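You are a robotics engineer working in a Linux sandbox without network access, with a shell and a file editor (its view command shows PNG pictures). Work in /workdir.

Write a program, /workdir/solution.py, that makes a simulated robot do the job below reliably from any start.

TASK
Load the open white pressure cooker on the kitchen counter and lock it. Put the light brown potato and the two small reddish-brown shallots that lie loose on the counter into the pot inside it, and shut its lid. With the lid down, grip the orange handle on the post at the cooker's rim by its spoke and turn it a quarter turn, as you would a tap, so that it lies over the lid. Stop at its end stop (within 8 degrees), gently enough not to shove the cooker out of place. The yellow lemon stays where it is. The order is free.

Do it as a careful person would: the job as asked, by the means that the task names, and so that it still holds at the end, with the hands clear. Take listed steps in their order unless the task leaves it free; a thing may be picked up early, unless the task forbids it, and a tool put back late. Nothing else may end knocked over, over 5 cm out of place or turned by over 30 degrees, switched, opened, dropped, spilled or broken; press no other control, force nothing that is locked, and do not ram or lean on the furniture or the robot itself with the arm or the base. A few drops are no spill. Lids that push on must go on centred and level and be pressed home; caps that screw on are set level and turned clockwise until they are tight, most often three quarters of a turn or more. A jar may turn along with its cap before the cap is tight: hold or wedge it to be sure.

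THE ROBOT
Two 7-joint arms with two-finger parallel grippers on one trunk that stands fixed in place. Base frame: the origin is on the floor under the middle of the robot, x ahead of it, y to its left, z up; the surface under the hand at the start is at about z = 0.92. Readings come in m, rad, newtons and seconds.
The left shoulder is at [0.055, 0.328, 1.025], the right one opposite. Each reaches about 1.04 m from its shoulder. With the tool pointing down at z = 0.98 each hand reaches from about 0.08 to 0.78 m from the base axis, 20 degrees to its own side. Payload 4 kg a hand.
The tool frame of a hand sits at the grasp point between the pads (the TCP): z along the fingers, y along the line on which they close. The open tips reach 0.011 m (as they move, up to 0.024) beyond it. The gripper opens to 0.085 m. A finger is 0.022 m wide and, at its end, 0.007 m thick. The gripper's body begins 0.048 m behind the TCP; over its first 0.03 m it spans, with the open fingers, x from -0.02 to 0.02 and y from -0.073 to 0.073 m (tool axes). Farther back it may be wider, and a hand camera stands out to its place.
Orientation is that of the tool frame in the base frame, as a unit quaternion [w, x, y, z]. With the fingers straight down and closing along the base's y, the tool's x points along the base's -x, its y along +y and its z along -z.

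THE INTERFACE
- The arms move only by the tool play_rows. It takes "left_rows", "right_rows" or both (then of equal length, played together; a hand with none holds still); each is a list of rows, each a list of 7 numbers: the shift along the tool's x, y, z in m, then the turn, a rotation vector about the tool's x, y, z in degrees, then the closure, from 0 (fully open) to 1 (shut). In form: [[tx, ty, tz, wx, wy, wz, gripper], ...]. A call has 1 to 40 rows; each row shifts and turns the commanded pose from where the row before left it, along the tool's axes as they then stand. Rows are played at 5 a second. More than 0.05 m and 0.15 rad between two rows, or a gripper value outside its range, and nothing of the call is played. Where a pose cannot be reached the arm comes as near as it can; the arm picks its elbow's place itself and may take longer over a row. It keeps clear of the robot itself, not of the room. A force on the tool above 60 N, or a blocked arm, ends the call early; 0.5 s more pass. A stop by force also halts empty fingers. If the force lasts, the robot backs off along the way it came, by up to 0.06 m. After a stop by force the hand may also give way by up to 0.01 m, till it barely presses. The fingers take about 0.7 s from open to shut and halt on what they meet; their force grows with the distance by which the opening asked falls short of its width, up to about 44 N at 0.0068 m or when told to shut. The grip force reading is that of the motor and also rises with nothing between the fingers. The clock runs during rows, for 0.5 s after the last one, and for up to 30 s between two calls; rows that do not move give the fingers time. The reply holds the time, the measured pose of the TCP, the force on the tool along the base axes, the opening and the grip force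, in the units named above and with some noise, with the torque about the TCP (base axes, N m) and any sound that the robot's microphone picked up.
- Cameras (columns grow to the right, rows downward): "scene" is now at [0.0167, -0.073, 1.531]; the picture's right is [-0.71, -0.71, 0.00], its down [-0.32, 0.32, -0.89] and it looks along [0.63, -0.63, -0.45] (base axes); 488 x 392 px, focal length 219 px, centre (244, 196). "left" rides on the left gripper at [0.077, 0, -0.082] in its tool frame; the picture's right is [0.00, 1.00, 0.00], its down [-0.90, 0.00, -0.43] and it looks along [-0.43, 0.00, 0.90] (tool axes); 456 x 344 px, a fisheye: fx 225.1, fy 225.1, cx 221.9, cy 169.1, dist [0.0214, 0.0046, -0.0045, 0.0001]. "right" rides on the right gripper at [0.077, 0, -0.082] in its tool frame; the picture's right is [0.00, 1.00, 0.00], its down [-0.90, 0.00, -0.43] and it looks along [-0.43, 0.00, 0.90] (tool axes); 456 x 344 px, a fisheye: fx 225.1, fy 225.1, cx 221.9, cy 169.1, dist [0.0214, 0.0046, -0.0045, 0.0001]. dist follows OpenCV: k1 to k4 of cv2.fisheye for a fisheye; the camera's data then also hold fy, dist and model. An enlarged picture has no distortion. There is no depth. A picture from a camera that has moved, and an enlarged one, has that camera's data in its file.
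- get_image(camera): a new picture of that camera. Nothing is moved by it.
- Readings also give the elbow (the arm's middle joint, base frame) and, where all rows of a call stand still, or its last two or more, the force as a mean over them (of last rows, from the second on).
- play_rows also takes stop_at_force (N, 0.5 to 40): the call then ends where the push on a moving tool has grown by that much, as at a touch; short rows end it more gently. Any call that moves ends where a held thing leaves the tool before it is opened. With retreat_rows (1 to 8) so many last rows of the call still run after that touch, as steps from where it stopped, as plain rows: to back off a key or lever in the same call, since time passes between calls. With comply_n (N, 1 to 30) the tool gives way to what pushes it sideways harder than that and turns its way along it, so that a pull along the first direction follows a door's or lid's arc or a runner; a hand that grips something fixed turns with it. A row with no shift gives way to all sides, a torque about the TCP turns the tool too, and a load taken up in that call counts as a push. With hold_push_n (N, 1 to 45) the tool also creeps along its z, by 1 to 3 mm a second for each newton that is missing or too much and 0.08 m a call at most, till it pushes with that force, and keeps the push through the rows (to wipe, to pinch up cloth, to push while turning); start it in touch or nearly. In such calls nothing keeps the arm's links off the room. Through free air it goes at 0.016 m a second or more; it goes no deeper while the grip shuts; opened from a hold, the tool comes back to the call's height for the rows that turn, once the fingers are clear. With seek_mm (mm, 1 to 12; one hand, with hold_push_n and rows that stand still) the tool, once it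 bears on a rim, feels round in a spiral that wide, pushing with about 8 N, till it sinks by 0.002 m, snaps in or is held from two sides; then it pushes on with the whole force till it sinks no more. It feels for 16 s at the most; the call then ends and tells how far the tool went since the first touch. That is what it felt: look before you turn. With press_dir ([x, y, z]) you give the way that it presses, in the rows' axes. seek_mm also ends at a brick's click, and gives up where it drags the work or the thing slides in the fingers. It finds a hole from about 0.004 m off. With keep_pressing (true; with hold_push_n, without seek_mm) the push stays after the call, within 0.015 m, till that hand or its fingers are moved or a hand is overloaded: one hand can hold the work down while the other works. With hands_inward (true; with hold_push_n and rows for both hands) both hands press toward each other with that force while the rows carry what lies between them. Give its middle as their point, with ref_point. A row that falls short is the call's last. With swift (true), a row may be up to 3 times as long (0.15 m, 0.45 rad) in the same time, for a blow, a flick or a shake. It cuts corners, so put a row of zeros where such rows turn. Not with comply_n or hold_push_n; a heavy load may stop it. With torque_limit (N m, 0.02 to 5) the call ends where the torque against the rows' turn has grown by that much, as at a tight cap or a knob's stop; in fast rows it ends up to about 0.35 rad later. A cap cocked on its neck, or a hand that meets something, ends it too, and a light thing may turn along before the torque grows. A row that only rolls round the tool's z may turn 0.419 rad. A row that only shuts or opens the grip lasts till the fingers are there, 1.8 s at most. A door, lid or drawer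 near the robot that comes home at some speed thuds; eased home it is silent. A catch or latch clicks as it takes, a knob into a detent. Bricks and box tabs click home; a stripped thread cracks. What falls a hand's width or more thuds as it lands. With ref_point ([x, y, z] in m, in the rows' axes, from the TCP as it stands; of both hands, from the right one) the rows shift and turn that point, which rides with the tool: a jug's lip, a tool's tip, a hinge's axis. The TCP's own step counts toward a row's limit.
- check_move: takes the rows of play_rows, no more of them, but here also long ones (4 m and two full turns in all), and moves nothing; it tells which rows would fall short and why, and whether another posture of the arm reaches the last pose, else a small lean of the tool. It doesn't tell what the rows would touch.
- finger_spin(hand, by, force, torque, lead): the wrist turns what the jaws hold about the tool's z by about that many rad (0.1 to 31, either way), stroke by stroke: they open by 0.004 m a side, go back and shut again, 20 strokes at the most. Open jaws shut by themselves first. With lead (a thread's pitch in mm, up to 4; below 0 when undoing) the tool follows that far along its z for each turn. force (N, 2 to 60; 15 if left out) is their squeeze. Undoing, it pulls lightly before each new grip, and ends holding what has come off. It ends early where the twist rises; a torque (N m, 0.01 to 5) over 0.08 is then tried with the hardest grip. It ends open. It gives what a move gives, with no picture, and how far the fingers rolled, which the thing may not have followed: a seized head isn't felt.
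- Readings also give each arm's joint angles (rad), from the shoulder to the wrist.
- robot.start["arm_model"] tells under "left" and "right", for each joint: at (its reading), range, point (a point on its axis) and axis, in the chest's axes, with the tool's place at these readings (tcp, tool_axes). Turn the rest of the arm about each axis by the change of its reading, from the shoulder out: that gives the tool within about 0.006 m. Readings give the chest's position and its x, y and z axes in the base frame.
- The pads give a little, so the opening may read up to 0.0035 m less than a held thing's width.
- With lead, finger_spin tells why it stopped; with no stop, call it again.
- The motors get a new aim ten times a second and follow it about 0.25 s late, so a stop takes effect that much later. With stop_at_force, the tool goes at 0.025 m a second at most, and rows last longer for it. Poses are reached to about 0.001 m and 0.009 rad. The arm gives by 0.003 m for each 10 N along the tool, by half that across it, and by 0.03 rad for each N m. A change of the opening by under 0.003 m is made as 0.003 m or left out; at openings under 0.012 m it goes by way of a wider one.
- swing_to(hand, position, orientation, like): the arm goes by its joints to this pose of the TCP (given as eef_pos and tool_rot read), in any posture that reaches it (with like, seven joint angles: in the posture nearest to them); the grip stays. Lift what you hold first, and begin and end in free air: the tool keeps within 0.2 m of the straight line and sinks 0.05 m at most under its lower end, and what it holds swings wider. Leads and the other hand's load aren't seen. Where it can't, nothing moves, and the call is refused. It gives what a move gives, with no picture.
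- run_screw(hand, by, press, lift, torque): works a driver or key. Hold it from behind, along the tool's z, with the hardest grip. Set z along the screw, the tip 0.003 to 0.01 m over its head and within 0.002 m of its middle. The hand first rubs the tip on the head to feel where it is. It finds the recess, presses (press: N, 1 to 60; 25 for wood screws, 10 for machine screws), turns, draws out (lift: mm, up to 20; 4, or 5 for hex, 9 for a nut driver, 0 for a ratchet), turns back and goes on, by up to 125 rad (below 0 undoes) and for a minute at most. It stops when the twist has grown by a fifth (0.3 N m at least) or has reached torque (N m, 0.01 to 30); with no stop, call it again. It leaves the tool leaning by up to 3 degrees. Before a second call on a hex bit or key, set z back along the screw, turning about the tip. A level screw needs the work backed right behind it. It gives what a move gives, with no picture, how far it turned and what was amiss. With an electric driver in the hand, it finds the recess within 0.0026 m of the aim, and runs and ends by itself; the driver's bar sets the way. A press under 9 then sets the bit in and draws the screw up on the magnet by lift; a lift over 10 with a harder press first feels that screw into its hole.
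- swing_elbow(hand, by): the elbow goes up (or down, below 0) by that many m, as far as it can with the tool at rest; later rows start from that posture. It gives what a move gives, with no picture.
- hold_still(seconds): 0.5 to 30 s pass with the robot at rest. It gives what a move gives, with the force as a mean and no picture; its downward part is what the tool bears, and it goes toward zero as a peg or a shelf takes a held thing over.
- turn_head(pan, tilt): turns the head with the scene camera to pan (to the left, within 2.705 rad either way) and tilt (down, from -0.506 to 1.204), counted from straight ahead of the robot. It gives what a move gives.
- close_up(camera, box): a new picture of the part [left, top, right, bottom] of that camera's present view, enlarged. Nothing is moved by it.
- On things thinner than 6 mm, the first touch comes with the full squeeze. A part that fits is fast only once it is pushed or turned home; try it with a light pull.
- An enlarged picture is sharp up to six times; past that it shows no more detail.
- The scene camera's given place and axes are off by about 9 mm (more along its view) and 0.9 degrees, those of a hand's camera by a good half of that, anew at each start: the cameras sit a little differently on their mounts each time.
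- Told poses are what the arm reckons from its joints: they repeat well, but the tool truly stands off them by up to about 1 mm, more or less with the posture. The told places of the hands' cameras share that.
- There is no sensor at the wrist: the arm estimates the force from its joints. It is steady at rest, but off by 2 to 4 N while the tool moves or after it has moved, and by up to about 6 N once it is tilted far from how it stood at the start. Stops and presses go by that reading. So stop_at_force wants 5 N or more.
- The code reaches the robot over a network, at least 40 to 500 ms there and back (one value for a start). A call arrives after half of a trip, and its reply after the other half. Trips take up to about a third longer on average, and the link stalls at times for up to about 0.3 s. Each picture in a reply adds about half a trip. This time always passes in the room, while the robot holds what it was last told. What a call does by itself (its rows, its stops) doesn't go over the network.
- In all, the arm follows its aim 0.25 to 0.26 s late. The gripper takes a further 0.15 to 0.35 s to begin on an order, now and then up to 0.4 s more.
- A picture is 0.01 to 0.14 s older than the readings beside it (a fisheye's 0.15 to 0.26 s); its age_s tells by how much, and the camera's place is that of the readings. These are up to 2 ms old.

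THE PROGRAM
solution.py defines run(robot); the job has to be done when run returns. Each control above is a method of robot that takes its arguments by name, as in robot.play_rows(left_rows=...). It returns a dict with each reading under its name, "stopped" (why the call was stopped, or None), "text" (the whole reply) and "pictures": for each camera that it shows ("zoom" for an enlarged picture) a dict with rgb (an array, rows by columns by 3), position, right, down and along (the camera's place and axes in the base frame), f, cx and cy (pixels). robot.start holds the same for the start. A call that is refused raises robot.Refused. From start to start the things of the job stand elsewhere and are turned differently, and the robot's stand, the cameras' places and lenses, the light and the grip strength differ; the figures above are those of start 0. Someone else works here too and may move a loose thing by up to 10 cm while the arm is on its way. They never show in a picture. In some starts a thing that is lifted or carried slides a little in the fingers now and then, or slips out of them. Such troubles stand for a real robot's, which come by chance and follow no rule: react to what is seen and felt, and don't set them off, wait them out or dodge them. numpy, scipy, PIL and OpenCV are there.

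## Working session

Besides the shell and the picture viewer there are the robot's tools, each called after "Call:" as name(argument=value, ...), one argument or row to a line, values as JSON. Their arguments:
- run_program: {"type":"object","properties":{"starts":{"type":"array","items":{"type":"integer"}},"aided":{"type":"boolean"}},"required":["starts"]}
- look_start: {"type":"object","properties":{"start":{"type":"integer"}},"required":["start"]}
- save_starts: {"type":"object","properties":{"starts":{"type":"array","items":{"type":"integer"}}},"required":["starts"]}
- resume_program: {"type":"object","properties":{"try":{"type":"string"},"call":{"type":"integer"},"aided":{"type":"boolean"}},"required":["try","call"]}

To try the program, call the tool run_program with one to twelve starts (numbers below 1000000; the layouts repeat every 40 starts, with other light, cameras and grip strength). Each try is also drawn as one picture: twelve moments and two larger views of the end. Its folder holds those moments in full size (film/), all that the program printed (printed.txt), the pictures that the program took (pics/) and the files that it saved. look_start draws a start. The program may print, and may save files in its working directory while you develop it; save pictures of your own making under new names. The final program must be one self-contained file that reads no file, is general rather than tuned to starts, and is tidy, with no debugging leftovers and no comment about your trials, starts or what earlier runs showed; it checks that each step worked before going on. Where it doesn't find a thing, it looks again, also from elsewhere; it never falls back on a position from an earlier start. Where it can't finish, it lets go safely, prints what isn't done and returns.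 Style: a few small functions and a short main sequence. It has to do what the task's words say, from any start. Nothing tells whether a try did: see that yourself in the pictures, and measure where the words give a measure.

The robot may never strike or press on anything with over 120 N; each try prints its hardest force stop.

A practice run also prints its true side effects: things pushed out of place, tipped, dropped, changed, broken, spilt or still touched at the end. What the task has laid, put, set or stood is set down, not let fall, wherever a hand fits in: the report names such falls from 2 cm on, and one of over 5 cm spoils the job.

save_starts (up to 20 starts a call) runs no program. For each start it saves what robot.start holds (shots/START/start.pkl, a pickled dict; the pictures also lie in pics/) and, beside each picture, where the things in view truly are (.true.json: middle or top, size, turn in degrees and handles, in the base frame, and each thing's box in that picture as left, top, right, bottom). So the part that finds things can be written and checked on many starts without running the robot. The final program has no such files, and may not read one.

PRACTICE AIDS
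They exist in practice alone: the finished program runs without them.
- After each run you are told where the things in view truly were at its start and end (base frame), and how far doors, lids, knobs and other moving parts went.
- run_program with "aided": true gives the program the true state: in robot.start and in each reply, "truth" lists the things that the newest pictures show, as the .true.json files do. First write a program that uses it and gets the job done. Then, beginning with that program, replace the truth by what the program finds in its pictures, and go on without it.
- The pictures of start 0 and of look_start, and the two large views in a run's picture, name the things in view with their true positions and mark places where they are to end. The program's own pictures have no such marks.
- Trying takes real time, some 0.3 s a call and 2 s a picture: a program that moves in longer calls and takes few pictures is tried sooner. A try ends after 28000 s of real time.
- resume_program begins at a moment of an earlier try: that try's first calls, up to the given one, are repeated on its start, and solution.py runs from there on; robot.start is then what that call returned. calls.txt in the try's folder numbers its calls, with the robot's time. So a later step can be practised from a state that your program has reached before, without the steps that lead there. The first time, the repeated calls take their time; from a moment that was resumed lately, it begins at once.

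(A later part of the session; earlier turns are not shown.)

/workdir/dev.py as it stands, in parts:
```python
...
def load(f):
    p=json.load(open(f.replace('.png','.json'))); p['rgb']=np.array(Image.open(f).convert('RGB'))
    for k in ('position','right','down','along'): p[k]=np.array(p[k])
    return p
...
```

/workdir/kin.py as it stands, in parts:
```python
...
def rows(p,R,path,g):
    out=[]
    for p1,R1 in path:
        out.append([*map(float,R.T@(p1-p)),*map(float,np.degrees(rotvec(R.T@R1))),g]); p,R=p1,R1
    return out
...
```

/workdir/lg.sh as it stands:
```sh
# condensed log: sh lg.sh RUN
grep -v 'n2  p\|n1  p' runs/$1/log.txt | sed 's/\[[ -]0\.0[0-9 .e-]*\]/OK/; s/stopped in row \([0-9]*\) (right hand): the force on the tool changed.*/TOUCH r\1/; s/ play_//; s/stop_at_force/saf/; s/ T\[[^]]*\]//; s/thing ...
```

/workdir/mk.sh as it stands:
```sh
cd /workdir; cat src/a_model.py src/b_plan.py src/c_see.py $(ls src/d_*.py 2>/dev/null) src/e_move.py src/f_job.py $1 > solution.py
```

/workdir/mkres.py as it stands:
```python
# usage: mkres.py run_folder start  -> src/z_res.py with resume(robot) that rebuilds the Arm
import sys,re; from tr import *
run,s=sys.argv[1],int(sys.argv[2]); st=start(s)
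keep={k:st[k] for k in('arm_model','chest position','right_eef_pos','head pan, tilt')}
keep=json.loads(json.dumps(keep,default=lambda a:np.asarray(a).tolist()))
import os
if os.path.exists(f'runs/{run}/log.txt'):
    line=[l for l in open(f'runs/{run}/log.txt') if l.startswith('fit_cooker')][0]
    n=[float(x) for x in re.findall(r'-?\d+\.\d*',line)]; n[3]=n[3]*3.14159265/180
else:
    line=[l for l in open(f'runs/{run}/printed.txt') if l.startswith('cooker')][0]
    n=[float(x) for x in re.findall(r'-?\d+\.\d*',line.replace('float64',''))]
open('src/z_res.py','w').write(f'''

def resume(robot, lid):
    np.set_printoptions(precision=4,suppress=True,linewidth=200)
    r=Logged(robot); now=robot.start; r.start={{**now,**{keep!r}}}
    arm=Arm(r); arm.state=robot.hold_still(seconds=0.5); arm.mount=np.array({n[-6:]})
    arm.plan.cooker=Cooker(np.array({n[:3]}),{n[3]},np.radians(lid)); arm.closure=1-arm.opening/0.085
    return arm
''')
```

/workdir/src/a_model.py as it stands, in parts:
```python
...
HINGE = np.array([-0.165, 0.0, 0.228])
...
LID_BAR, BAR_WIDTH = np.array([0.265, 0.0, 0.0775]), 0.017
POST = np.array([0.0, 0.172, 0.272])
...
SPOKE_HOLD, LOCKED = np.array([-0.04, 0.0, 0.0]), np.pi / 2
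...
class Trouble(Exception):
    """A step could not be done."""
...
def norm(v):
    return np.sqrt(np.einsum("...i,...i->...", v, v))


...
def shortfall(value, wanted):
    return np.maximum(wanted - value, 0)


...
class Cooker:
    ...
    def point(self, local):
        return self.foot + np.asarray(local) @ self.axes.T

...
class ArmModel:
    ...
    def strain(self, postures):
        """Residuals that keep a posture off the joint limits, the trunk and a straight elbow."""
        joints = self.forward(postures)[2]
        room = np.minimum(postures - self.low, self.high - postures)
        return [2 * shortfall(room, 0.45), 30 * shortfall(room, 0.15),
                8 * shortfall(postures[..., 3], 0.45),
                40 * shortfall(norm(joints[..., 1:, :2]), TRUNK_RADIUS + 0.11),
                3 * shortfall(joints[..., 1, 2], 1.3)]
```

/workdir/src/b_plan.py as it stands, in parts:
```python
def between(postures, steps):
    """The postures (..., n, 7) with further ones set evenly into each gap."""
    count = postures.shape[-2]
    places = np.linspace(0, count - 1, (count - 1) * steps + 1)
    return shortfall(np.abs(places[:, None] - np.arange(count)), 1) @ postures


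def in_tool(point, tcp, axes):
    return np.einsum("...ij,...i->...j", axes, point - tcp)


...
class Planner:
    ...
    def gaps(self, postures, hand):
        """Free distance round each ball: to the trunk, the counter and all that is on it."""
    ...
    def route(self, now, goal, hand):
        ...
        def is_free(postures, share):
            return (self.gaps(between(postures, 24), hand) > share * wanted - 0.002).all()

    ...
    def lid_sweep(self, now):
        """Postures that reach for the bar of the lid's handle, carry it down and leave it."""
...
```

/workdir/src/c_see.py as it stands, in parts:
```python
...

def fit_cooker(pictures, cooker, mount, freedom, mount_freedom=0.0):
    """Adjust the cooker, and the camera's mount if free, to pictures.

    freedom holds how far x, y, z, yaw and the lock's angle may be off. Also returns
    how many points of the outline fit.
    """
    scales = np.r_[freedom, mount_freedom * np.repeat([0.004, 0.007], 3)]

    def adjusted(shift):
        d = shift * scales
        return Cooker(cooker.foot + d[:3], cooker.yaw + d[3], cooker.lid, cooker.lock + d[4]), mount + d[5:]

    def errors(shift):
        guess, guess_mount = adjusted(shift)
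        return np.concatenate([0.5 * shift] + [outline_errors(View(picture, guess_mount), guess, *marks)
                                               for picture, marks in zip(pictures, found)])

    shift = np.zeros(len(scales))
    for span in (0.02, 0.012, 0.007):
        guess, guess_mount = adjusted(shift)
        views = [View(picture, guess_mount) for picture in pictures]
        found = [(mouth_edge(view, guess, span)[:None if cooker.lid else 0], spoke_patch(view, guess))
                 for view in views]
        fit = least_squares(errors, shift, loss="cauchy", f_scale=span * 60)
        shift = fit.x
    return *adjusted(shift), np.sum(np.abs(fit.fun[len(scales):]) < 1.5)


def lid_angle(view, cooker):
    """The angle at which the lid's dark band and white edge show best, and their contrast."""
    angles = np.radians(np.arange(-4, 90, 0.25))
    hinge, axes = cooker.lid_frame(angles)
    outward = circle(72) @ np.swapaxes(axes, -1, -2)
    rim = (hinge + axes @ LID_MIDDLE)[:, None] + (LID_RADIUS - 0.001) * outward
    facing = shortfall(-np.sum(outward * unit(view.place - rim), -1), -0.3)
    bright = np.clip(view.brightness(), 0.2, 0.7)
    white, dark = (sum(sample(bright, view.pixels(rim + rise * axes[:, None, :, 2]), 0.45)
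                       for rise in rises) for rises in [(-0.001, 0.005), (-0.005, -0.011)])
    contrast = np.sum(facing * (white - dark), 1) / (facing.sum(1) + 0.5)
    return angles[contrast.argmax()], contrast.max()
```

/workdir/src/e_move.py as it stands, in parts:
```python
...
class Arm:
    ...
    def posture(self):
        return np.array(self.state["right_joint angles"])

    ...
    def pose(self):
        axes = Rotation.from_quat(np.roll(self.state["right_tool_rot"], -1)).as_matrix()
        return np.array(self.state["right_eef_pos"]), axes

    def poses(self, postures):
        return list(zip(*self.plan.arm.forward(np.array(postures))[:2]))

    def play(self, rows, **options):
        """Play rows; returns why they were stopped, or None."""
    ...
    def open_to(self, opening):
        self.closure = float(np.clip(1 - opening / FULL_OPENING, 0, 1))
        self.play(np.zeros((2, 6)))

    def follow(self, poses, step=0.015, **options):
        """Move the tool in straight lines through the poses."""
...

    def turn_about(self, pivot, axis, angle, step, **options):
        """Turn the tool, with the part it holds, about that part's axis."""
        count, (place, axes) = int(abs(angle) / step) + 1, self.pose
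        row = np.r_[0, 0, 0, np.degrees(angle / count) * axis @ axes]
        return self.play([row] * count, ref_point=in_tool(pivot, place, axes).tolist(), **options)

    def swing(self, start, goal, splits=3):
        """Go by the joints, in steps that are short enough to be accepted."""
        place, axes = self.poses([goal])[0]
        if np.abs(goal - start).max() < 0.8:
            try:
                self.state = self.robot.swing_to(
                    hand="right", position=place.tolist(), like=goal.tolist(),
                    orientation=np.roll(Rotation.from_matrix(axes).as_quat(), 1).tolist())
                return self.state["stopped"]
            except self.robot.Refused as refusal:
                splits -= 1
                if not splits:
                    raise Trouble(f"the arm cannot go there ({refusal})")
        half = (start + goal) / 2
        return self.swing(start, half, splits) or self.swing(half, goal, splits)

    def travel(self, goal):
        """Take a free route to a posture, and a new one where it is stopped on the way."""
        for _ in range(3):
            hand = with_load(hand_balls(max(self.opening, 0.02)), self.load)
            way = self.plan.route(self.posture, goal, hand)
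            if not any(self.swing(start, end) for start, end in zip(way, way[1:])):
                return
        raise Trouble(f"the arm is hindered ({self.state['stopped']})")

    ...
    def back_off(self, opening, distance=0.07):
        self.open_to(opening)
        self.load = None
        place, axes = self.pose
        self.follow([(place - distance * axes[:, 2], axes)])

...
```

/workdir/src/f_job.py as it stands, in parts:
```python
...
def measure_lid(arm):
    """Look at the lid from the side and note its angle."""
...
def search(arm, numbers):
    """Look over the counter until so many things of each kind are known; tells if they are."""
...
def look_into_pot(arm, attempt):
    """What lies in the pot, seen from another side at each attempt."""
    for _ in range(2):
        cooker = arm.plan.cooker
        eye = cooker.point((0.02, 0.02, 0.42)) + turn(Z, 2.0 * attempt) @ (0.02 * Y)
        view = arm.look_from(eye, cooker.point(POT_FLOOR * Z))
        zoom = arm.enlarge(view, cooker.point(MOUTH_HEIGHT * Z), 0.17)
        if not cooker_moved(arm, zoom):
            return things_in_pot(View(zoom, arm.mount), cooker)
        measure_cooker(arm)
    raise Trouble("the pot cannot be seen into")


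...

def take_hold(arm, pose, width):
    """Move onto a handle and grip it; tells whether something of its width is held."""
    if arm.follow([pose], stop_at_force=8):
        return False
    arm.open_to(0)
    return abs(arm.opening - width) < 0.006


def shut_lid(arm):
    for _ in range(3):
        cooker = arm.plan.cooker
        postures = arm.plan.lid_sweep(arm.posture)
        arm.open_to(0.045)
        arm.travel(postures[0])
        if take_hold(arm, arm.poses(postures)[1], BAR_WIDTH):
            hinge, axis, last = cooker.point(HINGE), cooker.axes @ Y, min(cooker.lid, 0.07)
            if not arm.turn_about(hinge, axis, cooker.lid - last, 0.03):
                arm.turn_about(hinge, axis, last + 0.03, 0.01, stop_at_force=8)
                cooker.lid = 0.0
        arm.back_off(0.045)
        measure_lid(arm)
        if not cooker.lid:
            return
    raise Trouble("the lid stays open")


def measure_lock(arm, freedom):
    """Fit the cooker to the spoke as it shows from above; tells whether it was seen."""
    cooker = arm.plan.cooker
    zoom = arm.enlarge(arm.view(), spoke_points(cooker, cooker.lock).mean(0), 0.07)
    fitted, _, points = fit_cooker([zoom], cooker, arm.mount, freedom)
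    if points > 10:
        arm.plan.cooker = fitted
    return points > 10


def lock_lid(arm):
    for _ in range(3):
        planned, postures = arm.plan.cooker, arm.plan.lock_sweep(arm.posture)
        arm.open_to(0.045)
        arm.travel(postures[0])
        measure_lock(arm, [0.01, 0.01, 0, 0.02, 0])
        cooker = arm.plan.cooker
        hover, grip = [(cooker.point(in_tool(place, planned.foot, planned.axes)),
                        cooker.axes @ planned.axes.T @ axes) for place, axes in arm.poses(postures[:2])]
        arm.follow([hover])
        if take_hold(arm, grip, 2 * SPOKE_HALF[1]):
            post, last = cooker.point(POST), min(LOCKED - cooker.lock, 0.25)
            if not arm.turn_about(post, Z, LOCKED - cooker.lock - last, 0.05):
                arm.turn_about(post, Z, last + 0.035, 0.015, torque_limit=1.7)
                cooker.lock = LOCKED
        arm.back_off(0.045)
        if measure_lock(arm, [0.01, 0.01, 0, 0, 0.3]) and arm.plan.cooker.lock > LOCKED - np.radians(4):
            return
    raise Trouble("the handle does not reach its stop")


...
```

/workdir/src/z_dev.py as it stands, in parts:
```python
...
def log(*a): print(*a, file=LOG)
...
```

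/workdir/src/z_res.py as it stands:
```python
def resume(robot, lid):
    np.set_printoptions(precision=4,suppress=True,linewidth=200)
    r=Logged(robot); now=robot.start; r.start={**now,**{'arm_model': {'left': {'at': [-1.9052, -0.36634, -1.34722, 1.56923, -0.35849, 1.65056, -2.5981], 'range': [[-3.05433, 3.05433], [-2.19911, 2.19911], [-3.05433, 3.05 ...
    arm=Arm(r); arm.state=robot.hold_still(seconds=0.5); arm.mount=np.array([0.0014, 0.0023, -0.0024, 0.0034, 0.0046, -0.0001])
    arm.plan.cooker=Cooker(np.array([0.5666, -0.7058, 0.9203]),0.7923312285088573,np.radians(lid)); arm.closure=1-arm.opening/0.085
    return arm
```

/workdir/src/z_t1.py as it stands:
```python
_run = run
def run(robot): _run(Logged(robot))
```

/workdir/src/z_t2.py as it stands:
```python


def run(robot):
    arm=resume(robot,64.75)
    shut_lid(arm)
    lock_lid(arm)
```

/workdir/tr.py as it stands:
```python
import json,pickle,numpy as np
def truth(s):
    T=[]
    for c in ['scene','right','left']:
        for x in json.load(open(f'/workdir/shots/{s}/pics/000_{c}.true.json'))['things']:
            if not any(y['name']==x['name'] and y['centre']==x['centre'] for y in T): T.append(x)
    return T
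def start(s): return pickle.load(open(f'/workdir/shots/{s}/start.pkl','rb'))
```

```bash
cd /workdir; for s in 2 1; do grep -c '^ok' runs/015_start$s/log.txt; grep -v '^ok [0-9]*  \[\|^grasp' runs/015_start$s/log.txt | cut -c1-220; done
```

```text
60
spot_cooker -> C(0.6600,-0.6720,0.9200,yaw 45.00,lid 0.00,lock 0.00)
ok 9 [-0.12  0.03 -0.06 -0.   -0.04  0.    0.04] [ 1.79  0.23  2.43  1.44  0.1   1.63 -1.03]
ok 9 [-0.14  0.03 -0.08  0.   -0.05  0.    0.06] [ 1.93  0.24  2.6   1.47  0.09  1.61 -0.82]
ok 11 [-0.06 -0.03 -0.12  0.    0.05  0.01 -0.04] [ 2.6  -0.22  2.16  1.15  0.37  1.56 -0.36]
ok 7 [-0.18  0.03 -0.13  0.01 -0.04 -0.01  0.04] [ 2.37  0.07  2.3   1.35  0.18  1.57 -0.68]
ok 9 [-0.14  0.03 -0.07  0.01 -0.05 -0.01  0.06] [ 1.94  0.24  2.61  1.47  0.09  1.61 -0.82]
ok 15 [-0.11 -0.01 -0.14  0.    0.04  0.   -0.04] [ 2.35 -0.22  2.6   1.61  0.12  1.34 -1.97]
46
spot_cooker -> C(0.5960,-0.7400,0.9200,yaw 46.00,lid 0.00,lock 0.00)
ok 1 [-0.08 -0.02 -0.12  0.01  0.04  0.03 -0.02] [ 2.62 -0.26  2.37  1.18  1.06  1.65  0.01]
ok 11 [-0.16  0.02 -0.13  0.01 -0.03 -0.01  0.02] [ 2.36  0.02  2.27  1.32  0.14  1.53 -0.34]
ok 11 [-0.11  0.01 -0.09  0.   -0.02 -0.    0.01] [ 2.2   0.04  2.13  1.33  0.12  1.52 -0.32]
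ok 0 [-0.1   0.   -0.12  0.    0.01 -0.   -0.01] [-0.27  0.03 -0.02  0.89  0.37  1.65  2.59]
ok 7 [-0.11  0.04 -0.03  0.   -0.05 -0.04  0.06] [ 1.38  0.3   2.41  1.46  2.68 -1.72 -1.79]
ok 4 [ 0.41 -0.23 -0.22  0.    0.63  0.24 -0.49] [ 1.09  0.9   2.64  1.53  2.39 -1.23  0.74]
TROUBLE 14 no free way for the arm [ 0.11  0.64  1.61  1.56  2.5  -1.6   1.74]
TROUBLE 10 no free way for the arm [ 2.68 -0.93  1.76  0.44  1.26  1.49 -0.16]
TROUBLE 6 no free way for the arm [ 1.09  1.03  2.48  1.09  2.63 -1.7   0.95]
TROUBLE 8 no free way for the arm [ 0.39  0.52  0.89  0.75  2.61 -1.65 -2.61]
TROUBLE 7 no free way for the arm [ 1.4   0.3   2.42  1.46  2.68 -1.71 -1.76]
TROUBLE 11 no free way for the arm [ 1.3   0.32  1.97  1.34  2.64 -1.65 -2.13]
TROUBLE 13 no free way for the arm [ 0.55  0.73  0.76  0.87  2.62 -1.66  1.34]
TROUBLE 6 no free way for the arm [ 1.09  1.03  2.48  1.09  2.63 -1.7   0.95]
TROUBLE 15 no free way for the arm [ 0.6   0.58  1.48  1.53  2.57 -1.55  0.7 ]
TROUBLE 7 no free way for the arm [ 1.4   0.3   2.42  1.46  2.68 -1.71 -1.76]
TROUBLE 10 no free way for the arm [ 2.68 -0.93  1.76  0.44  1.26  1.49 -0.16]
TROUBLE 0 no free way for the arm [ 0.88  0.4   2.14  0.95  2.63 -1.67  0.02]
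TROUBLE 11 no free way for the arm [ 1.3   0.32  1.97  1.34  2.64 -1.65 -2.13]
TROUBLE 7 no free way for the arm [ 1.4   0.3   2.42  1.46  2.68 -1.71 -1.76]
```

```bash
cd /workdir; python3 - <<'E'
p='src/a_model.py'; s=open(p).read()
s=s.replace('''        """Residuals that keep a posture off the joint limits, the trunk and a straight elbow."""''','''        """Residuals that keep a posture off the limits, the trunk and a straight elbow or wrist."""''')
s=s.replace("8 * shortfall(postures[..., 3], 0.45),","8 * shortfall(postures[..., 3], 0.45), 4 * shortfall(postures[..., 5], 0.45),")
open(p,'w').write(s)
p='src/b_plan.py'; s=open(p).read()
s=s.replace("> share * wanted - 0.002).all()","> np.minimum(share * wanted, wanted) - 0.002).all()")
s=s.replace('''            return (self.gaps(between(postures, 24), hand) > np.minimum(share * wanted, wanted) - 0.002).all()''','''            least = np.minimum(share * wanted, wanted) - 0.002
            return (self.gaps(between(postures, 24), hand) > least).all()''')
open(p,'w').write(s)
p='src/e_move.py'; s=open(p).read()
a=s.index("    def swing("); b=s.index("    def travel(")
s=s[:a]+'''    def swing(self, start, goal):
        """Go by the joints in short steps; a step that is refused is made by rows."""
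        steps = between(np.array([start, goal]), int(np.abs(goal - start).max() / 0.75) + 1)
        for step in zip(steps, steps[1:]):
            place, axes = self.poses(step)[1]
            try:
                self.state = self.robot.swing_to(
                    hand="right", position=place.tolist(), like=step[1].tolist(),
                    orientation=np.roll(Rotation.from_matrix(axes).as_quat(), 1).tolist())
            except self.robot.Refused:
                self.follow(self.poses(between(np.array(step), 6))[1:])
            if self.state["stopped"]:
                break
        return self.state["stopped"]

'''+s[b:]
open(p,'w').write(s)
E
sh mk.sh "src/z_dev.py src/z_t1.py"; python3 -c "import solution"; python3 -c "
from tr import *
print(start(0)['arm_model']['right']['range'])"
```

```text
[[-3.05433, 3.05433], [-2.19911, 2.19911], [-3.05433, 3.05433], [0.03491, 2.53073], [-3.05433, 3.05433], [-2.04204, 2.04204], [-3.05433, 3.05433]]
```

Call:
run_program(
  starts=[2,31,37,29],
)

```text
start 2: the program ran to its end; ended at 426 s after 154 calls; force stops 0; side effects: none; picture: runs/016_start2/film.png
truly, at the start (base frame, m): potato middle [0.939, -0.372, 0.942], turned 94.0 degrees; cooker pot middle [0.672, -0.672, 1.041], turned 135.0 degrees; shallot middle [0.457, -0.386, 0.934], turned -106.0 degrees; shallot middle [0.713, -0.138, 0.934], turned 156.0 degrees; pressure cooker lid middle [0.597, -0.747, 1.304], turned to 64.9 degrees (shut 0.0, open 85.0); pressure cooker lid lock middle [0.536, -0.565, 1.183], turned to 0.0 degrees (shut 0.0, open 90.0)
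truly, at the end (base frame, m): shallot middle [0.734, -0.679, 0.972], turned 42.0 degrees; pressure cooker lid middle [0.672, -0.671, 1.161], turned to -0.0 degrees (shut 0.0, open 85.0); pressure cooker lid lock middle [0.565, -0.565, 1.183], turned to 90.0 degrees (shut 0.0, open 90.0); pressure cooker steam valve middle [0.665, -0.693, 1.199], slid to 0.0 (shut 0.0, open 0.02); rum bottle middle [0.212, -0.742, 1.496], turned 135.0 degrees
truly, parts that move: pressure cooker lid turns from 0 (shut) to 85 (open) degrees: 64.9 at the start, -0 to 64.9 on the way, -0 at the end; pressure cooker lid lock turns from 0 (shut) to 90 (open) degrees: 0 at the start, 0 to 90 on the way, 90 at the end; pressure cooker programme dial turns from 0 (shut) to 210 (open) degrees: 0 at the start, 0 to 0 on the way, 0 at the end; pressure cooker start button slides from 0 (shut) to 2 (open) mm: -0 at the start, -0 to -0 on the way, -0 at the end; pressure cooker steam valve slides from 0 (shut) to 20 (open) mm: 0 at the start, 0 to 0 on the way, 0 at the end
The cooker is loaded, shut and locked.

start 31: the program ran to its end; ended at 398 s after 154 calls; force stops 0; side effects: none; picture: runs/016_start31/film.png
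truly, at the start (base frame, m): potato middle [0.809, -0.48, 0.942], turned 47.0 degrees; cooker pot middle [0.566, -0.707, 1.041], turned 135.0 degrees; shallot middle [0.487, -0.345, 0.934], turned -17.0 degrees; shallot middle [0.714, -0.541, 0.934], turned -11.0 degrees; pressure cooker lid middle [0.491, -0.782, 1.304], turned to 64.9 degrees (shut 0.0, open 85.0); pressure cooker lid lock middle [0.429, -0.6, 1.183], turned to 0.0 degrees (shut 0.0, open 90.0); lemon middle [0.686, -0.224, 0.944]; pressure cooker middle [0.563, -0.71, 1.032], turned 135.0 degrees
truly, at the end (base frame, m): potato middle [0.569, -0.692, 0.981], turned -49.0 degrees; shallot middle [0.503, -0.731, 0.972], turned -13.0 degrees; shallot middle [0.571, -0.765, 0.972], turned -108.0 degrees; pressure cooker lid middle [0.566, -0.706, 1.161], turned to -0.0 degrees (shut 0.0, open 85.0); pressure cooker lid lock middle [0.459, -0.6, 1.183], turned to 90.0 degrees (shut 0.0, open 90.0); pressure cooker steam valve middle [0.559, -0.728, 1.199], slid to 0.0 (shut 0.0, open 0.02)
truly, parts that move: pressure cooker lid turns from 0 (shut) to 85 (open) degrees: 64.9 at the start, -0 to 64.9 on the way, -0 at the end; pressure cooker lid lock turns from 0 (shut) to 90 (open) degrees: 0 at the start, 0 to 90 on the way, 90 at the end; pressure cooker programme dial turns from 0 (shut) to 210 (open) degrees: 0 at the start, 0 to 0 on the way, 0 at the end; pressure cooker start button slides from 0 (shut) to 2 (open) mm: -0 at the start, -0 to -0 on the way, -0 at the end; pressure cooker steam valve slides from 0 (shut) to 20 (open) mm: 0 at the start, 0 to 0 on the way, 0 at the end
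The cooker is loaded, shut and locked.

start 37: the program ran to its end; ended at 416 s after 169 calls; force stops 0; side effects: none; picture: runs/016_start37/film.png
truly, at the start (base frame, m): potato middle [0.854, -0.311, 0.942], turned 15.0 degrees; cooker pot middle [0.566, -0.707, 1.041], turned 135.0 degrees; shallot middle [0.493, -0.263, 0.934], turned -95.0 degrees; shallot middle [0.724, -0.535, 0.934], turned -31.0 degrees; pressure cooker lid middle [0.491, -0.782, 1.304], turned to 64.9 degrees (shut 0.0, open 85.0); pressure cooker lid lock middle [0.429, -0.6, 1.183], turned to 0.0 degrees (shut 0.0, open 90.0); lemon middle [0.686, -0.224, 0.944]; pressure cooker programme dial middle [0.697, -0.576, 1.045], turned to 0.0 degrees (shut 0.0, open 210.0); pressure cooker middle [0.563, -0.71, 1.032], turned 135.0 degrees
truly, at the end (base frame, m): potato middle [0.549, -0.693, 0.981], turned -96.0 degrees; shallot middle [0.513, -0.75, 0.972], turned 172.0 degrees; shallot middle [0.59, -0.751, 0.972], turned -63.0 degrees; pressure cooker lid middle [0.566, -0.706, 1.161], turned to -0.0 degrees (shut 0.0, open 85.0); pressure cooker lid lock middle [0.459, -0.6, 1.183], turned to 90.0 degrees (shut 0.0, open 90.0); pressure cooker steam valve middle [0.559, -0.728, 1.199], slid to 0.0 (shut 0.0, open 0.02); rum bottle middle [0.106, -0.778, 1.496], turned 135.0 degrees
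truly, parts that move: pressure cooker lid turns from 0 (shut) to 85 (open) degrees: 64.9 at the start, -0 to 64.9 on the way, -0 at the end; pressure cooker lid lock turns from 0 (shut) to 90 (open) degrees: 0 at the start, 0 to 90 on the way, 90 at the end; pressure cooker programme dial turns from 0 (shut) to 210 (open) degrees: 0 at the start, 0 to 0 on the way, 0 at the end; pressure cooker start button slides from 0 (shut) to 2 (open) mm: -0 at the start, -0 to -0 on the way, -0 at the end; kitchen tap lever turns from 0 (shut) to 45 (open) degrees: 0 at the start, 0 to 0 on the way, 0 at the end; pressure cooker steam valve slides from 0 (shut) to 20 (open) mm: 0 at the start, 0 to 0 on the way, 0 at the end
The cooker is loaded, shut and locked.

start 29: the program ran to its end; ended at 375 s after 145 calls; force stops 0; side effects: none; picture: runs/016_start29/film.png
truly, at the start (base frame, m): potato middle [0.987, -0.355, 0.942], turned 50.0 degrees; cooker pot middle [0.636, -0.707, 1.041], turned 135.0 degrees; shallot middle [0.515, -0.505, 0.934], turned -31.0 degrees; shallot middle [0.618, -0.278, 0.934], turned -133.0 degrees; pressure cooker lid middle [0.561, -0.782, 1.304], turned to 64.9 degrees (shut 0.0, open 85.0); pressure cooker lid lock middle [0.5, -0.6, 1.183], turned to 0.0 degrees (shut 0.0, open 90.0); lemon middle [0.756, -0.224, 0.944]
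truly, at the end (base frame, m): potato middle [0.618, -0.69, 0.981], turned -39.0 degrees; shallot middle [0.605, -0.763, 0.973], turned -146.0 degrees; pressure cooker lid middle [0.637, -0.706, 1.161], turned to -0.0 degrees (shut 0.0, open 85.0); pressure cooker lid lock middle [0.529, -0.6, 1.183], turned to 90.0 degrees (shut 0.0, open 90.0); pressure cooker steam valve middle [0.629, -0.728, 1.199], slid to 0.0 (shut 0.0, open 0.02); rum bottle middle [0.177, -0.778, 1.496], turned 135.0 degrees
truly, parts that move: pressure cooker lid turns from 0 (shut) to 85 (open) degrees: 64.9 at the start, -0 to 64.9 on the way, -0 at the end; pressure cooker lid lock turns from 0 (shut) to 90 (open) degrees: 0 at the start, 0 to 90 on the way, 90 at the end; pressure cooker programme dial turns from 0 (shut) to 210 (open) degrees: 0 at the start, 0 to 0 on the way, 0 at the end; pressure cooker start button slides from 0 (shut) to 2 (open) mm: -0 at the start, -0 to -0 on the way, -0 at the end; kitchen tap lever turns from 0 (shut) to 45 (open) degrees: 0 at the start, 0 to 0 on the way, 0 at the end; kitchen tap spout turns from -35 (shut) to 35 (open) degrees: 0 at the start, 0 to 0 on the way, 0 at the end; pressure cooker steam valve slides from 0 (shut) to 20 (open) mm: 0 at the start, 0 to 0 on the way, 0 at the end
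The cooker is loaded, shut and locked.
```

```bash
cd /workdir; cat > dg.py <<'E'
# digest of logs: python3 dg.py RUNPREFIX
import sys,glob,re,numpy as np
for f in sorted(glob.glob(f'runs/{sys.argv[1]}_*/log.txt')):
    L=open(f).read().split('\n'); out=[]; fmax=0
    for l in L:
        if l.startswith('#'):
            F=np.linalg.norm([float(x) for x in re.search(r'F\[([^]]*)\]',l).group(1).split()]); fmax=max(fmax,F)
            m=re.search(r' w(0\.\d+) ?(.*)',l); rest=m.group(2).strip(); n=l.split()[0]
            if "'stop_at_force': 6" in l: out.append('set' +('' if 'changed' in rest else '(no touch)')+' z%.3f'%float(re.search(r'p\[([^]]*)\]',l).group(1).split()[2]))
            if rest and not("'stop_at_force': 6" in l and 'changed' in rest): out.append('\n   !! '+l[:230]+'\n  ')
            elif F>11: out.append(f'{n}:F{F:.0f}')
        elif l.startswith('grasp'): out.append('\n  '+re.sub(r' \[[^]]*\]$','',l[6:]))
        elif l.startswith('REFUSED'): out.append('\n   !! '+l+'\n  ')
        elif l.startswith(('pick','take_hold')) and 'False' in l: out.append('!! '+l)
        elif l.startswith('things_in_pot'): out.append('pot['+' '.join(a+b for a,b in re.findall(r'(\w)\w\w\([^;]*;0?([\d.]+)\)',l))+']')
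        elif l.startswith('spot_cooker'): out.append('SPOT' if 'C(' in l else 'NOSPOT')
        elif l.startswith('lid_angle'): a,c=map(float,l.split()[2:]); out.append(f'lid{np.degrees(a):.1f}/{c:.2f}')
        elif l.startswith('fit_cooker'): out.append('f'+l.split()[-1]+('' if 'lid 0.00' not in l else '/'+'%.0f/%.0f'%(float(re.search(r'yaw (\S+),',l).group(1)),float(re.search(r'lock (\S+)\)',l).group(1)))))
    print(f.split('/')[1],'Fmax %.0f'%fmax,' '.join(out))
E
python3 dg.py 016
```

```text
016_start2 Fmax 11 SPOT f322 lid64.5/0.76 
  sha(0.457,-0.387,73;0.93) yaw -0 roll 0 tilt 0 [-0.  0. 11.] gap 0.088 f16 set z0.990 f68 pot[s.94] 
  sha(0.712,-0.139,148;0.90) yaw -1 roll -0 tilt 11 [-0. -0. 12.] gap 0.297 f17 set z0.990 f67 pot[s.95 s.94] 
  pot(0.933,-0.374,84;0.92) yaw -30 roll 20 tilt 41 [-1.  0. 11.] gap 0.019 f44 set z0.999 f71 pot[s.97 s.96 p.93] 
   !! #122 t348 play_ n11 {'stop_at_force': 8} p[ 0.7398 -0.5947  1.2296] F[ 2. -1.  1.] T[0.1 0.5 0.3] w0.0140 stopped in row 11 (right hand): the force on the tool changed by as much as was asked; the
   lid-0.7/0.50 f16/45/0 f15/45/92
016_start29 Fmax 5 SPOT f315 lid64.5/0.67 
  sha(0.514,-0.506,148;0.91) yaw 0 roll 0 tilt 22 [-0.  0. 13.] gap 0.020 f36 set z0.989 f67 pot[s.95] 
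  sha(0.615,-0.284,49;0.90) yaw -0 roll 0 tilt 0 [-0.  0. 11.] gap 0.209 f30 set z0.989 f66 pot[s.97 s.83] 
  pot(0.977,-0.360,43;0.88) yaw -12 roll 5 tilt 53 [0. 0. 4.] gap 0.020 f49 set z0.996 f73 pot[s.91 s.79 p.96] 
   !! #117 t313 play_ n11 {'stop_at_force': 8} p[ 0.7042 -0.6335  1.227 ] F[ 2. -0. -1.] T[-0.6 -0.3 -0.1] w0.0139 stopped in row 11 (right hand): the force on the tool changed by as much as was asked; the
   lid0.0/0.53 f15/45/0 f16/45/91
016_start31 Fmax 9 SPOT f295 lid64.2/0.76 
  sha(0.713,-0.538,163;0.90) yaw 36 roll -4 tilt 63 [ 0.  0. 19.] gap 0.012 f21 set z0.998 f39 pot[s.98] 
  sha(0.487,-0.345,150;0.75) yaw 0 roll 0 tilt 0 [-0.  0. 11.] gap 0.131 f37 set z0.990 f42 pot[s.97 s.97] 
  pot(0.805,-0.480,36;0.91) yaw -2 roll 2 tilt 23 [-0.  0.  3.] gap 0.020 f35 set z0.990 f43 pot[s.99 s.95 p.91] 
   !! #123 t328 play_ n11 {'stop_at_force': 8} p[ 0.6349 -0.6314  1.2278] F[ 9. -2.  2.] T[-0.2 -0.1 -0.2] w0.0140 stopped in row 11 (right hand): the force on the tool changed by as much as was asked; the
   lid0.0/0.54 f16/46/0 f16/46/90
016_start37 Fmax 8 SPOT f326 lid64.0/0.73 
  sha(0.495,-0.264,90;0.94) yaw -0 roll 0 tilt 0 [-0. -0. 11.] gap 0.091 f31 set z0.988 f67 pot[s.95] 
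  sha(0.724,-0.536,144;0.88) yaw 21 roll -0 tilt 62 [-0.  0. 15.] gap 0.014 f32 set z0.988 f71 pot[s.97 s.96] 
  pot(0.849,-0.313,4;0.94) yaw 1 roll -0 tilt 38 [ 0. -0.  3.] gap 0.052 f49 set z0.986 f72 pot[s.94 s.95 p.92] 
   !! #122 t315 play_ n11 {'stop_at_force': 8} p[ 0.635  -0.6327  1.2271] F[2. 2. 8.] T[0.1 0.  0.1] w0.0139  heard: thud
   lid-0.5/0.56 f16/45/0 f16/45/82 f16/45/82 f16/45/90
```

```bash
cd /workdir; tail -34 runs/016_start37/log.txt | cut -c1-170 | grep -v 'n2  p.*w0.04' | head -28
```

```text
#109 t277 play_ n25  p[ 0.5607 -0.7106  1.2064] F[1. 1. 0.] T[ 0.1 -0.2 -0.1] w0.0705 
fit_cooker -> C(0.5647,-0.7096,0.9203,yaw 45.03,lid 64.00,lock 0.00) [-0.0065 -0.0056 -0.0048 -0.0103  0.0091  0.0106] 72
things_in_pot -> sha(0.512,-0.753,-6;0.94) sha(0.589,-0.754,116;0.95) pot(0.550,-0.694,77;0.92)
#119 t303 play_ n5 {'stop_at_force': 8} p[ 0.4747 -0.7925  1.4238] F[-1.  0. -0.] T[ 0.  -0.   0.1] w0.0455 
#120 t304 play_ n2  p[ 0.4745 -0.7923  1.4241] F[-1.  0.  0.] T[ 0. -0.  0.] w0.0139 
take_hold -> True
#121 t312 play_ n35  p[ 0.6301 -0.6373  1.2472] F[4. 1. 3.] T[0.2 0.1 0.1] w0.0139 
#122 t315 play_ n11 {'stop_at_force': 8} p[ 0.635  -0.6327  1.2271] F[2. 2. 8.] T[0.1 0.  0.1] w0.0139  heard: thud
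#124 t319 play_ n5  p[ 0.6186 -0.5726  1.2519] F[1. 0. 0.] T[0.1 0.1 0. ] w0.0455 
lid_angle -> -0.009 0.555
fit_cooker -> C(0.5633,-0.7111,0.9203,yaw 44.95,lid 0.00,lock 0.00) [-0.0065 -0.0056 -0.0048 -0.0103  0.0091  0.0106] 16
#141 t359 play_ n1  p[ 0.4117 -0.6034  1.2603] F[ 1. -1.  1.] T[0.1 0.1 0.1] w0.0455 
#142 t362 play_ n4 {'stop_at_force': 8} p[ 0.4132 -0.6135  1.2111] F[ 1. -0.  2.] T[ 0.1  0.2 -0.1] w0.0455 
#143 t364 play_ n2  p[ 0.4129 -0.6134  1.2114] F[-0. -0.  1.] T[0.1 0.2 0. ] w0.0212 
take_hold -> True
#144 t370 play_ n27  p[ 0.4615 -0.6228  1.2117] F[ 8. -1. -0.] T[-0.2  0.3 -0.3] w0.0212 
#145 t375 play_ n20 {'torque_limit': 1.7} p[ 0.4652 -0.6197  1.2118] F[-1. -5.  3.] T[-0.2  0.1 -0.8] w0.0244 
#147 t379 play_ n5  p[ 0.454  -0.6162  1.2795] F[ 1. -1.  0.] T[0.2 0.2 0. ] w0.0455 
fit_cooker -> C(0.5652,-0.7103,0.9203,yaw 44.95,lid 0.00,lock 82.22) [-0.0065 -0.0056 -0.0048 -0.0103  0.0091  0.0106] 16
fit_cooker -> C(0.5648,-0.7111,0.9203,yaw 44.72,lid 0.00,lock 82.22) [-0.0065 -0.0056 -0.0048 -0.0103  0.0091  0.0106] 16
#156 t394 play_ n1  p[ 0.4576 -0.6083  1.2604] F[ 0. -0.  0.] T[0.1 0.1 0.1] w0.0455 
#157 t396 play_ n4 {'stop_at_force': 8} p[ 0.4649 -0.6179  1.2103] F[-0.  0.  1.] T[0.1 0.  0. ] w0.0455 
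#158 t398 play_ n2  p[ 0.4658 -0.6172  1.2107] F[3. 1. 3.] T[ 0.3  0.4 -0. ] w0.0200 
take_hold -> True
#159 t399 play_ n1  p[ 0.4658 -0.6172  1.2107] F[3. 1. 1.] T[-0.1  0.  -0. ] w0.0200 
#160 t403 play_ n12 {'torque_limit': 1.7} p[ 0.4679 -0.6152  1.2106] F[-1. -6.  1.] T[-0.   0.1 -0.3] w0.0220 
#162 t407 play_ n5  p[ 0.4576 -0.604   1.2788] F[ 1. -1.  0.] T[ 0.2  0.3 -0.1] w0.0452 
fit_cooker -> C(0.5650,-0.7109,0.9203,yaw 44.72,lid 0.00,lock 90.09) [-0.0065 -0.0056 -0.0048 -0.0103  0.0091  0.0106] 16
```

```bash
cd /workdir; grep fit_cooker runs/016_start37/log.txt | head -1; python3 - <<'E'
p='src/f_job.py'; s=open(p).read()
a=s.index("def shut_lid("); b=s.index("def measure_lock(")
s=s[:a]+'''def shut_lid(arm):
    for _ in range(3):
        cooker, postures = arm.plan.cooker, arm.plan.lid_sweep(arm.posture)
        arm.open_to(0.045)
        arm.travel(postures[0])
        if take_hold(arm, arm.poses(postures)[1], BAR_WIDTH):
            hinge, axis = in_tool(cooker.point(HINGE), *arm.pose), cooker.axes @ Y
            last = min(cooker.lid, 0.07)
            if not arm.turn_about(hinge, axis, cooker.lid - last, 0.03):
                arm.turn_about(hinge, axis, last + 0.03, 0.003, stop_at_force=8)
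                cooker.lid = 0.0
        arm.back_off(0.045)
        measure_lid(arm)
        if not cooker.lid:
            return
    raise Trouble("the lid stays open")


'''+s[b:]
s=s.replace('''            post, last = cooker.point(POST), min(LOCKED - cooker.lock, 0.25)
            if not arm.turn_about(post, Z, LOCKED - cooker.lock - last, 0.05):
                arm.turn_about(post, Z, last + 0.035, 0.015, torque_limit=1.7)
''','''            post, last = in_tool(cooker.point(POST), *arm.pose), min(LOCKED - cooker.lock, 0.3)
            if not arm.turn_about(post, Z, LOCKED - cooker.lock - last, 0.05):
                arm.play(np.zeros((6, 6)), comply_n=2)
                arm.turn_about(post, Z, last + 0.05, 0.015, torque_limit=1.7)
''')
open(p,'w').write(s)
p='src/e_move.py'; s=open(p).read()
a=s.index("    def turn_about("); b=s.index("    def swing(")
s=s[:a]+'''    def turn_about(self, pivot, axis, angle, step, **options):
        """Turn the tool with the part it holds; the part's pivot is given in the tool's frame."""
        count = int(abs(angle) / step) + 1
        row = np.r_[0, 0, 0, np.degrees(angle / count) * axis @ self.pose[1]]
        return self.play([row] * count, ref_point=pivot.tolist(), **options)

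'''+s[b:]
open(p,'w').write(s)
E
python3 mkres.py 016_start37 37; cat src/z_res.py | tail -3; sed -i 's/resume(robot,[0-9.]*)/resume(robot,64.0)/' src/z_t2.py; sh mk.sh "src/z_dev.py src/z_res.py src/z_t2.py"; python3 -c "import solution"; sed -n 110,120p runs/016_start37/calls.txt
```

```text
fit_cooker -> C(0.5631,-0.7101,0.9203,yaw 45.03,lid 60.00,lock 0.00) [-0.0065 -0.0056 -0.0048 -0.0103  0.0091  0.0106] 326
    arm=Arm(r); arm.state=robot.hold_still(seconds=0.5); arm.mount=np.array([-0.0065, -0.0056, -0.0048, -0.0103, 0.0091, 0.0106])
    arm.plan.cooker=Cooker(np.array([0.5631, -0.7101, 0.9203]),0.7859217612750001,np.radians(lid)); arm.closure=1-arm.opening/0.085
    return arm
110 280.6 s swing_to
111 281.9 s hold_still
112 282.1 s get_image
113 282.5 s close_up
114 288.3 s play_rows
115 291.8 s swing_to
116 294.7 s swing_to
117 297.1 s swing_to
118 299.4 s swing_to
119 302.8 s play_rows
120 304.5 s play_rows
```

```bash
cd /workdir; export OMP_NUM_THREADS=1 OPENBLAS_NUM_THREADS=1; cat > t_fit.py <<'E'
from tr import *; import dev,glob,sys
src=open('src/a_model.py').read()+open('src/c_see.py').read()
exec(src)
for s,run in [(0,'010'),(2,'016'),(31,'016'),(37,'016'),(29,'016'),(13,'014'),(4,'014'),(8,'009'),(7,'009')]:
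    Z_=[dev.load(f) for f in sorted(glob.glob(f'runs/{run}_start{s}/pics/*zoom.png'))]
    T=truth(s); pot=[x for x in T if x['name']=='cooker pot'][0]; t=np.array([*pot['centre'][:2],0.92]); C=Cooker(t+[.004,-.003,0],np.pi/4-.02,np.radians(64.9))
    out=[]
    for mf,zf in [(1,0.001),(4,0.001),(4,0.0)]:
        c,m,ok=fit_cooker(Z_[:4],C,np.zeros(6),[0.02,0.02,zf,0.1,0.0],mf)
        out.append(f"{((c.foot-t)@C.axes*1000).round(1)} {(m*1000).round().astype(int)}")
    print(s,' | '.join(out))
E
python3 t_fit.py
```

```text
0 [1.3 0.4 0.3] [ 1  2 -2  3  5  0] | [1.3 0.4 0.3] [ 1  2 -2  3  5  0] | [1.2 0.2 0. ] [ 1  2 -2  3  5  0]
2 [-1.1  1.7  1.9] [-3 -1  4 -9 -4 -5] | [-1.1  1.7  1.9] [-3 -1  4 -9 -4 -5] | [-1.7 -0.3  0. ] [-3 -2  7 -9 -4 -5]
31 [-0.7  0.1 -0.4] [ 1  0  6 -7 -3  9] | [-0.7  0.1 -0.5] [ 1  0  6 -7 -3  9] | [-0.6  0.6  0. ] [ 1  0  6 -7 -3  9]
37 [-4.2 -0.2  0.3] [ -7  -6  -5 -10   9  11] | [-4.2 -0.2  0.3] [ -7  -6  -5 -10   9  11] | [-4.4 -0.5  0. ] [ -7  -6  -4 -11   9  11]
29 [-2.1 -0.   0.5] [-3  2  5 -9  8 -1] | [-2.1 -0.   0.5] [-3  2  5 -9  8 -1] | [-2.4 -0.5  0. ] [-3  2  5 -9  8 -1]
13 [-0.7 -0.1  0. ] [-4 -2  1 -7  1  2] | [-0.7 -0.1  0. ] [-4 -2  1 -7  1  2] | [-0.7 -0.1  0. ] [-4 -2  1 -7  1  2]
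4 [-1.1  1.8  0.5] [-3 -3 -6 -3 -5  2] | [-1.1  1.8  0.5] [-3 -3 -6 -3 -5  2] | [-1.3  1.3  0. ] [-3 -4 -6 -3 -6  2]
8 [-0.9  0.4 -1.7] [ 6  1 10 -4 -2  8] | [-0.9  0.4 -1.7] [ 6  1 10 -4 -2  8] | [-0.3  2.   0. ] [ 6  1  7 -4 -2  8]
7 [-1.3 -0.3 -1.7] [ -5   1  -4  -1   6 -10] | [-1.3 -0.3 -1.7] [ -5   1  -4  -1   6 -10] | [-0.6  1.4  0. ] [ -5   2  -6  -1   7 -10]
```

Call:
resume_program(
  try="016_start37",
  call=113,
)

```text
start 37: the program ran to its end; ended at 413 s after 55 calls; force stops 0; side effects: none; picture: runs/017_start37/film.png
truly, at the start (base frame, m): potato middle [0.854, -0.311, 0.942], turned 15.0 degrees; cooker pot middle [0.566, -0.707, 1.041], turned 135.0 degrees; shallot middle [0.493, -0.263, 0.934], turned -95.0 degrees; shallot middle [0.724, -0.535, 0.934], turned -31.0 degrees; pressure cooker lid middle [0.491, -0.782, 1.304], turned to 64.9 degrees (shut 0.0, open 85.0); pressure cooker lid lock middle [0.429, -0.6, 1.183], turned to 0.0 degrees (shut 0.0, open 90.0); lemon middle [0.686, -0.224, 0.944]; pressure cooker programme dial middle [0.697, -0.576, 1.045], turned to 0.0 degrees (shut 0.0, open 210.0); pressure cooker middle [0.563, -0.71, 1.032], turned 135.0 degrees
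truly, at the end (base frame, m): potato middle [0.549, -0.693, 0.981], turned -96.0 degrees; shallot middle [0.513, -0.75, 0.972], turned 172.0 degrees; shallot middle [0.59, -0.751, 0.972], turned -63.0 degrees; pressure cooker lid middle [0.566, -0.706, 1.161], turned to -0.0 degrees (shut 0.0, open 85.0); pressure cooker lid lock middle [0.459, -0.6, 1.183], turned to 90.0 degrees (shut 0.0, open 90.0); pressure cooker steam valve middle [0.559, -0.728, 1.199], slid to 0.0 (shut 0.0, open 0.02); pressure cooker middle [0.563, -0.71, 1.032], turned 135.0 degrees; book middle [0.185, -0.863, 1.476], turned 135.0 degrees; book middle [0.206, -0.885, 1.478], turned 135.0 degrees; book middle [0.225, -0.904, 1.481], turned 135.0 degrees; book middle [0.241, -0.92, 1.491], turned 135.0 degrees; rum bottle middle [0.106, -0.778, 1.496], turned 135.0 degrees; book middle [0.256, -0.935, 1.496], turned 135.0 degrees
truly, parts that move: pressure cooker lid turns from 0 (shut) to 85 (open) degrees: 64.9 at the start, -0 to 64.9 on the way, -0 at the end; pressure cooker lid lock turns from 0 (shut) to 90 (open) degrees: 0 at the start, 0 to 90 on the way, 90 at the end; pressure cooker programme dial turns from 0 (shut) to 210 (open) degrees: 0 at the start, 0 to 0 on the way, 0 at the end; kitchen tap lever turns from 0 (shut) to 45 (open) degrees: 0 at the start, 0 to 0 on the way, 0 at the end; pressure cooker steam valve slides from 0 (shut) to 20 (open) mm: 0 at the start, 0 to 0 on the way, 0 at the end
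```

```bash
cd /workdir; cut -c1-190 runs/017_start37/log.txt | grep -v 'n2  p.*w0.04'
```

```text
#6 t306 play_ n5 {'stop_at_force': 8} p[ 0.4749 -0.7925  1.4238] F[-1. -1.  1.] T[0.2 0.1 0.4] w0.0455 
#7 t308 play_ n2  p[ 0.4752 -0.7928  1.424 ] F[-0. -1.  0.] T[0.3 0.  0.2] w0.0139 
take_hold -> True
#8 t316 play_ n35  p[ 0.6301 -0.6378  1.248 ] F[ 8. -3.  2.] T[-0.1  0.1  0.1] w0.0139 
#9 t318 play_ n34 {'stop_at_force': 8} p[ 0.6313 -0.6363  1.2425] F[3. 1. 0.] T[-0.   0.1 -0. ] w0.0139 stopped in row 6 (right hand): the force on the tool changed by as much as was asked; 
#11 t322 play_ n5  p[ 0.6111 -0.5786  1.2769] F[1. 0. 1.] T[ 0.2 -0.  -0. ] w0.0455 
lid_angle -> 0.044 0.590
fit_cooker -> C(0.5635,-0.7109,0.9203,yaw 44.98,lid 0.00,lock 0.00) [-0.0065 -0.0056 -0.0048 -0.0103  0.0091  0.0106] 16
#28 t362 play_ n1  p[ 0.4122 -0.6034  1.2602] F[-0. -1.  1.] T[ 0.1 -0.1 -0. ] w0.0455 
#29 t364 play_ n4 {'stop_at_force': 8} p[ 0.4131 -0.6143  1.2103] F[ 1. -0. -0.] T[0.3 0.  0.2] w0.0455 
#30 t366 play_ n2  p[ 0.4133 -0.6134  1.2108] F[-1.  1. -0.] T[0.2 0.  0.2] w0.0212 
take_hold -> True
#31 t372 play_ n26  p[ 0.4594 -0.6233  1.2109] F[ 8.  0. -1.] T[-0.2  0.2 -0.4] w0.0212 
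#32 t374 play_ n6 {'comply_n': 2} p[ 0.4594 -0.6233  1.2109] F[ 1.  0. -1.] T[ 0.   0.  -0.1] w0.0212 
#33 t380 play_ n24 {'torque_limit': 1.7} p[ 0.466  -0.6207  1.2111] F[-6. -5.  2.] T[ 0.4  0.4 -0.7] w0.0244 
#35 t383 play_ n5  p[ 0.4568 -0.6171  1.2797] F[ 1. -1.  0.] T[ 0.2  0.2 -0.1] w0.0447 
fit_cooker -> C(0.5657,-0.7100,0.9203,yaw 44.98,lid 0.00,lock 81.90) [-0.0065 -0.0056 -0.0048 -0.0103  0.0091  0.0106] 16
fit_cooker -> C(0.5656,-0.7102,0.9203,yaw 45.09,lid 0.00,lock 81.90) [-0.0065 -0.0056 -0.0048 -0.0103  0.0091  0.0106] 16
#44 t396 play_ n1  p[ 0.4577 -0.6088  1.2607] F[ 0. -0.  2.] T[0.1 0.1 0.1] w0.0447 
#45 t399 play_ n4 {'stop_at_force': 8} p[ 0.465  -0.6173  1.2104] F[ 0. -0.  0.] T[ 0.1 -0.  -0.1] w0.0447 
#46 t401 play_ n2  p[ 0.4657 -0.6168  1.2107] F[ 2. -0.  0.] T[ 0.1  0.  -0. ] w0.0200 
take_hold -> True
#47 t402 play_ n1  p[ 0.4657 -0.6168  1.2107] F[ 2. -0.  1.] T[ 0.4  0.2 -0.1] w0.0200 
#48 t404 play_ n6 {'comply_n': 2} p[ 0.4658 -0.6168  1.2107] F[ 0. -1.  1.] T[ 0.3  0.2 -0.1] w0.0200 
#49 t408 play_ n13 {'torque_limit': 1.7} p[ 0.4697 -0.6139  1.2108] F[-2. -1.  0.] T[-0.1  0.1 -0.4] w0.0209 
#51 t411 play_ n5  p[ 0.4585 -0.6033  1.2792] F[ 0. -0. -1.] T[ 0. -0. -0.] w0.0455 
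fit_cooker -> C(0.5657,-0.7101,0.9203,yaw 45.09,lid 0.00,lock 89.71) [-0.0065 -0.0056 -0.0048 -0.0103  0.0091  0.0106] 16
```

```bash
cd /workdir; sed -n 143,148p runs/017_start37/calls.txt; cat > src/z_t3.py <<'E'


def run(robot):
    arm=resume(robot,0); arm.closure=1.0
    c=Cooker(np.array([0.5635,-0.7109,0.9203]),np.radians(44.98)); post=np.array([0.444,-0.585,1.19]); tot=0
    piv=np.array([-0.04,0,0.014]); piv[0]*=-np.sign((post-arm.pose[0])@arm.pose[1][:,0]); log(piv,in_tool(post,*arm.pose))
    for d in [0.01,3,3,2,2,2,2,2,2,2,2,2,2]:
        arm.turn_about(piv,Z,np.radians(d),0.015); tot+=d
        s=robot.hold_still(seconds=0.5); F=np.array(s['right_ft_force']); T=np.array(s['right_torque']); p,R=arm.pose
        log('   cmd',tot,'jaw %.1f'%((np.degrees(np.arctan2(R[1,1],R[0,1]))+45)%180),'pos %.1f'%(np.degrees(np.arctan2(*(p-post)[1::-1]))+135),'Tz %.2f'%T[2],F.round(),'w %.4f'%arm.opening,s['right_grasp_force'],arm.posture.round(2))
    arm.back_off(0.045)
E
sh mk.sh "src/z_dev.py src/z_res.py src/z_t3.py"; python3 -c "import solution"
```

```text
143 364.4 s play_rows
144 366.0 s play_rows
145 372.0 s play_rows
146 374.0 s play_rows
147 379.6 s play_rows
148 381.6 s play_rows
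```

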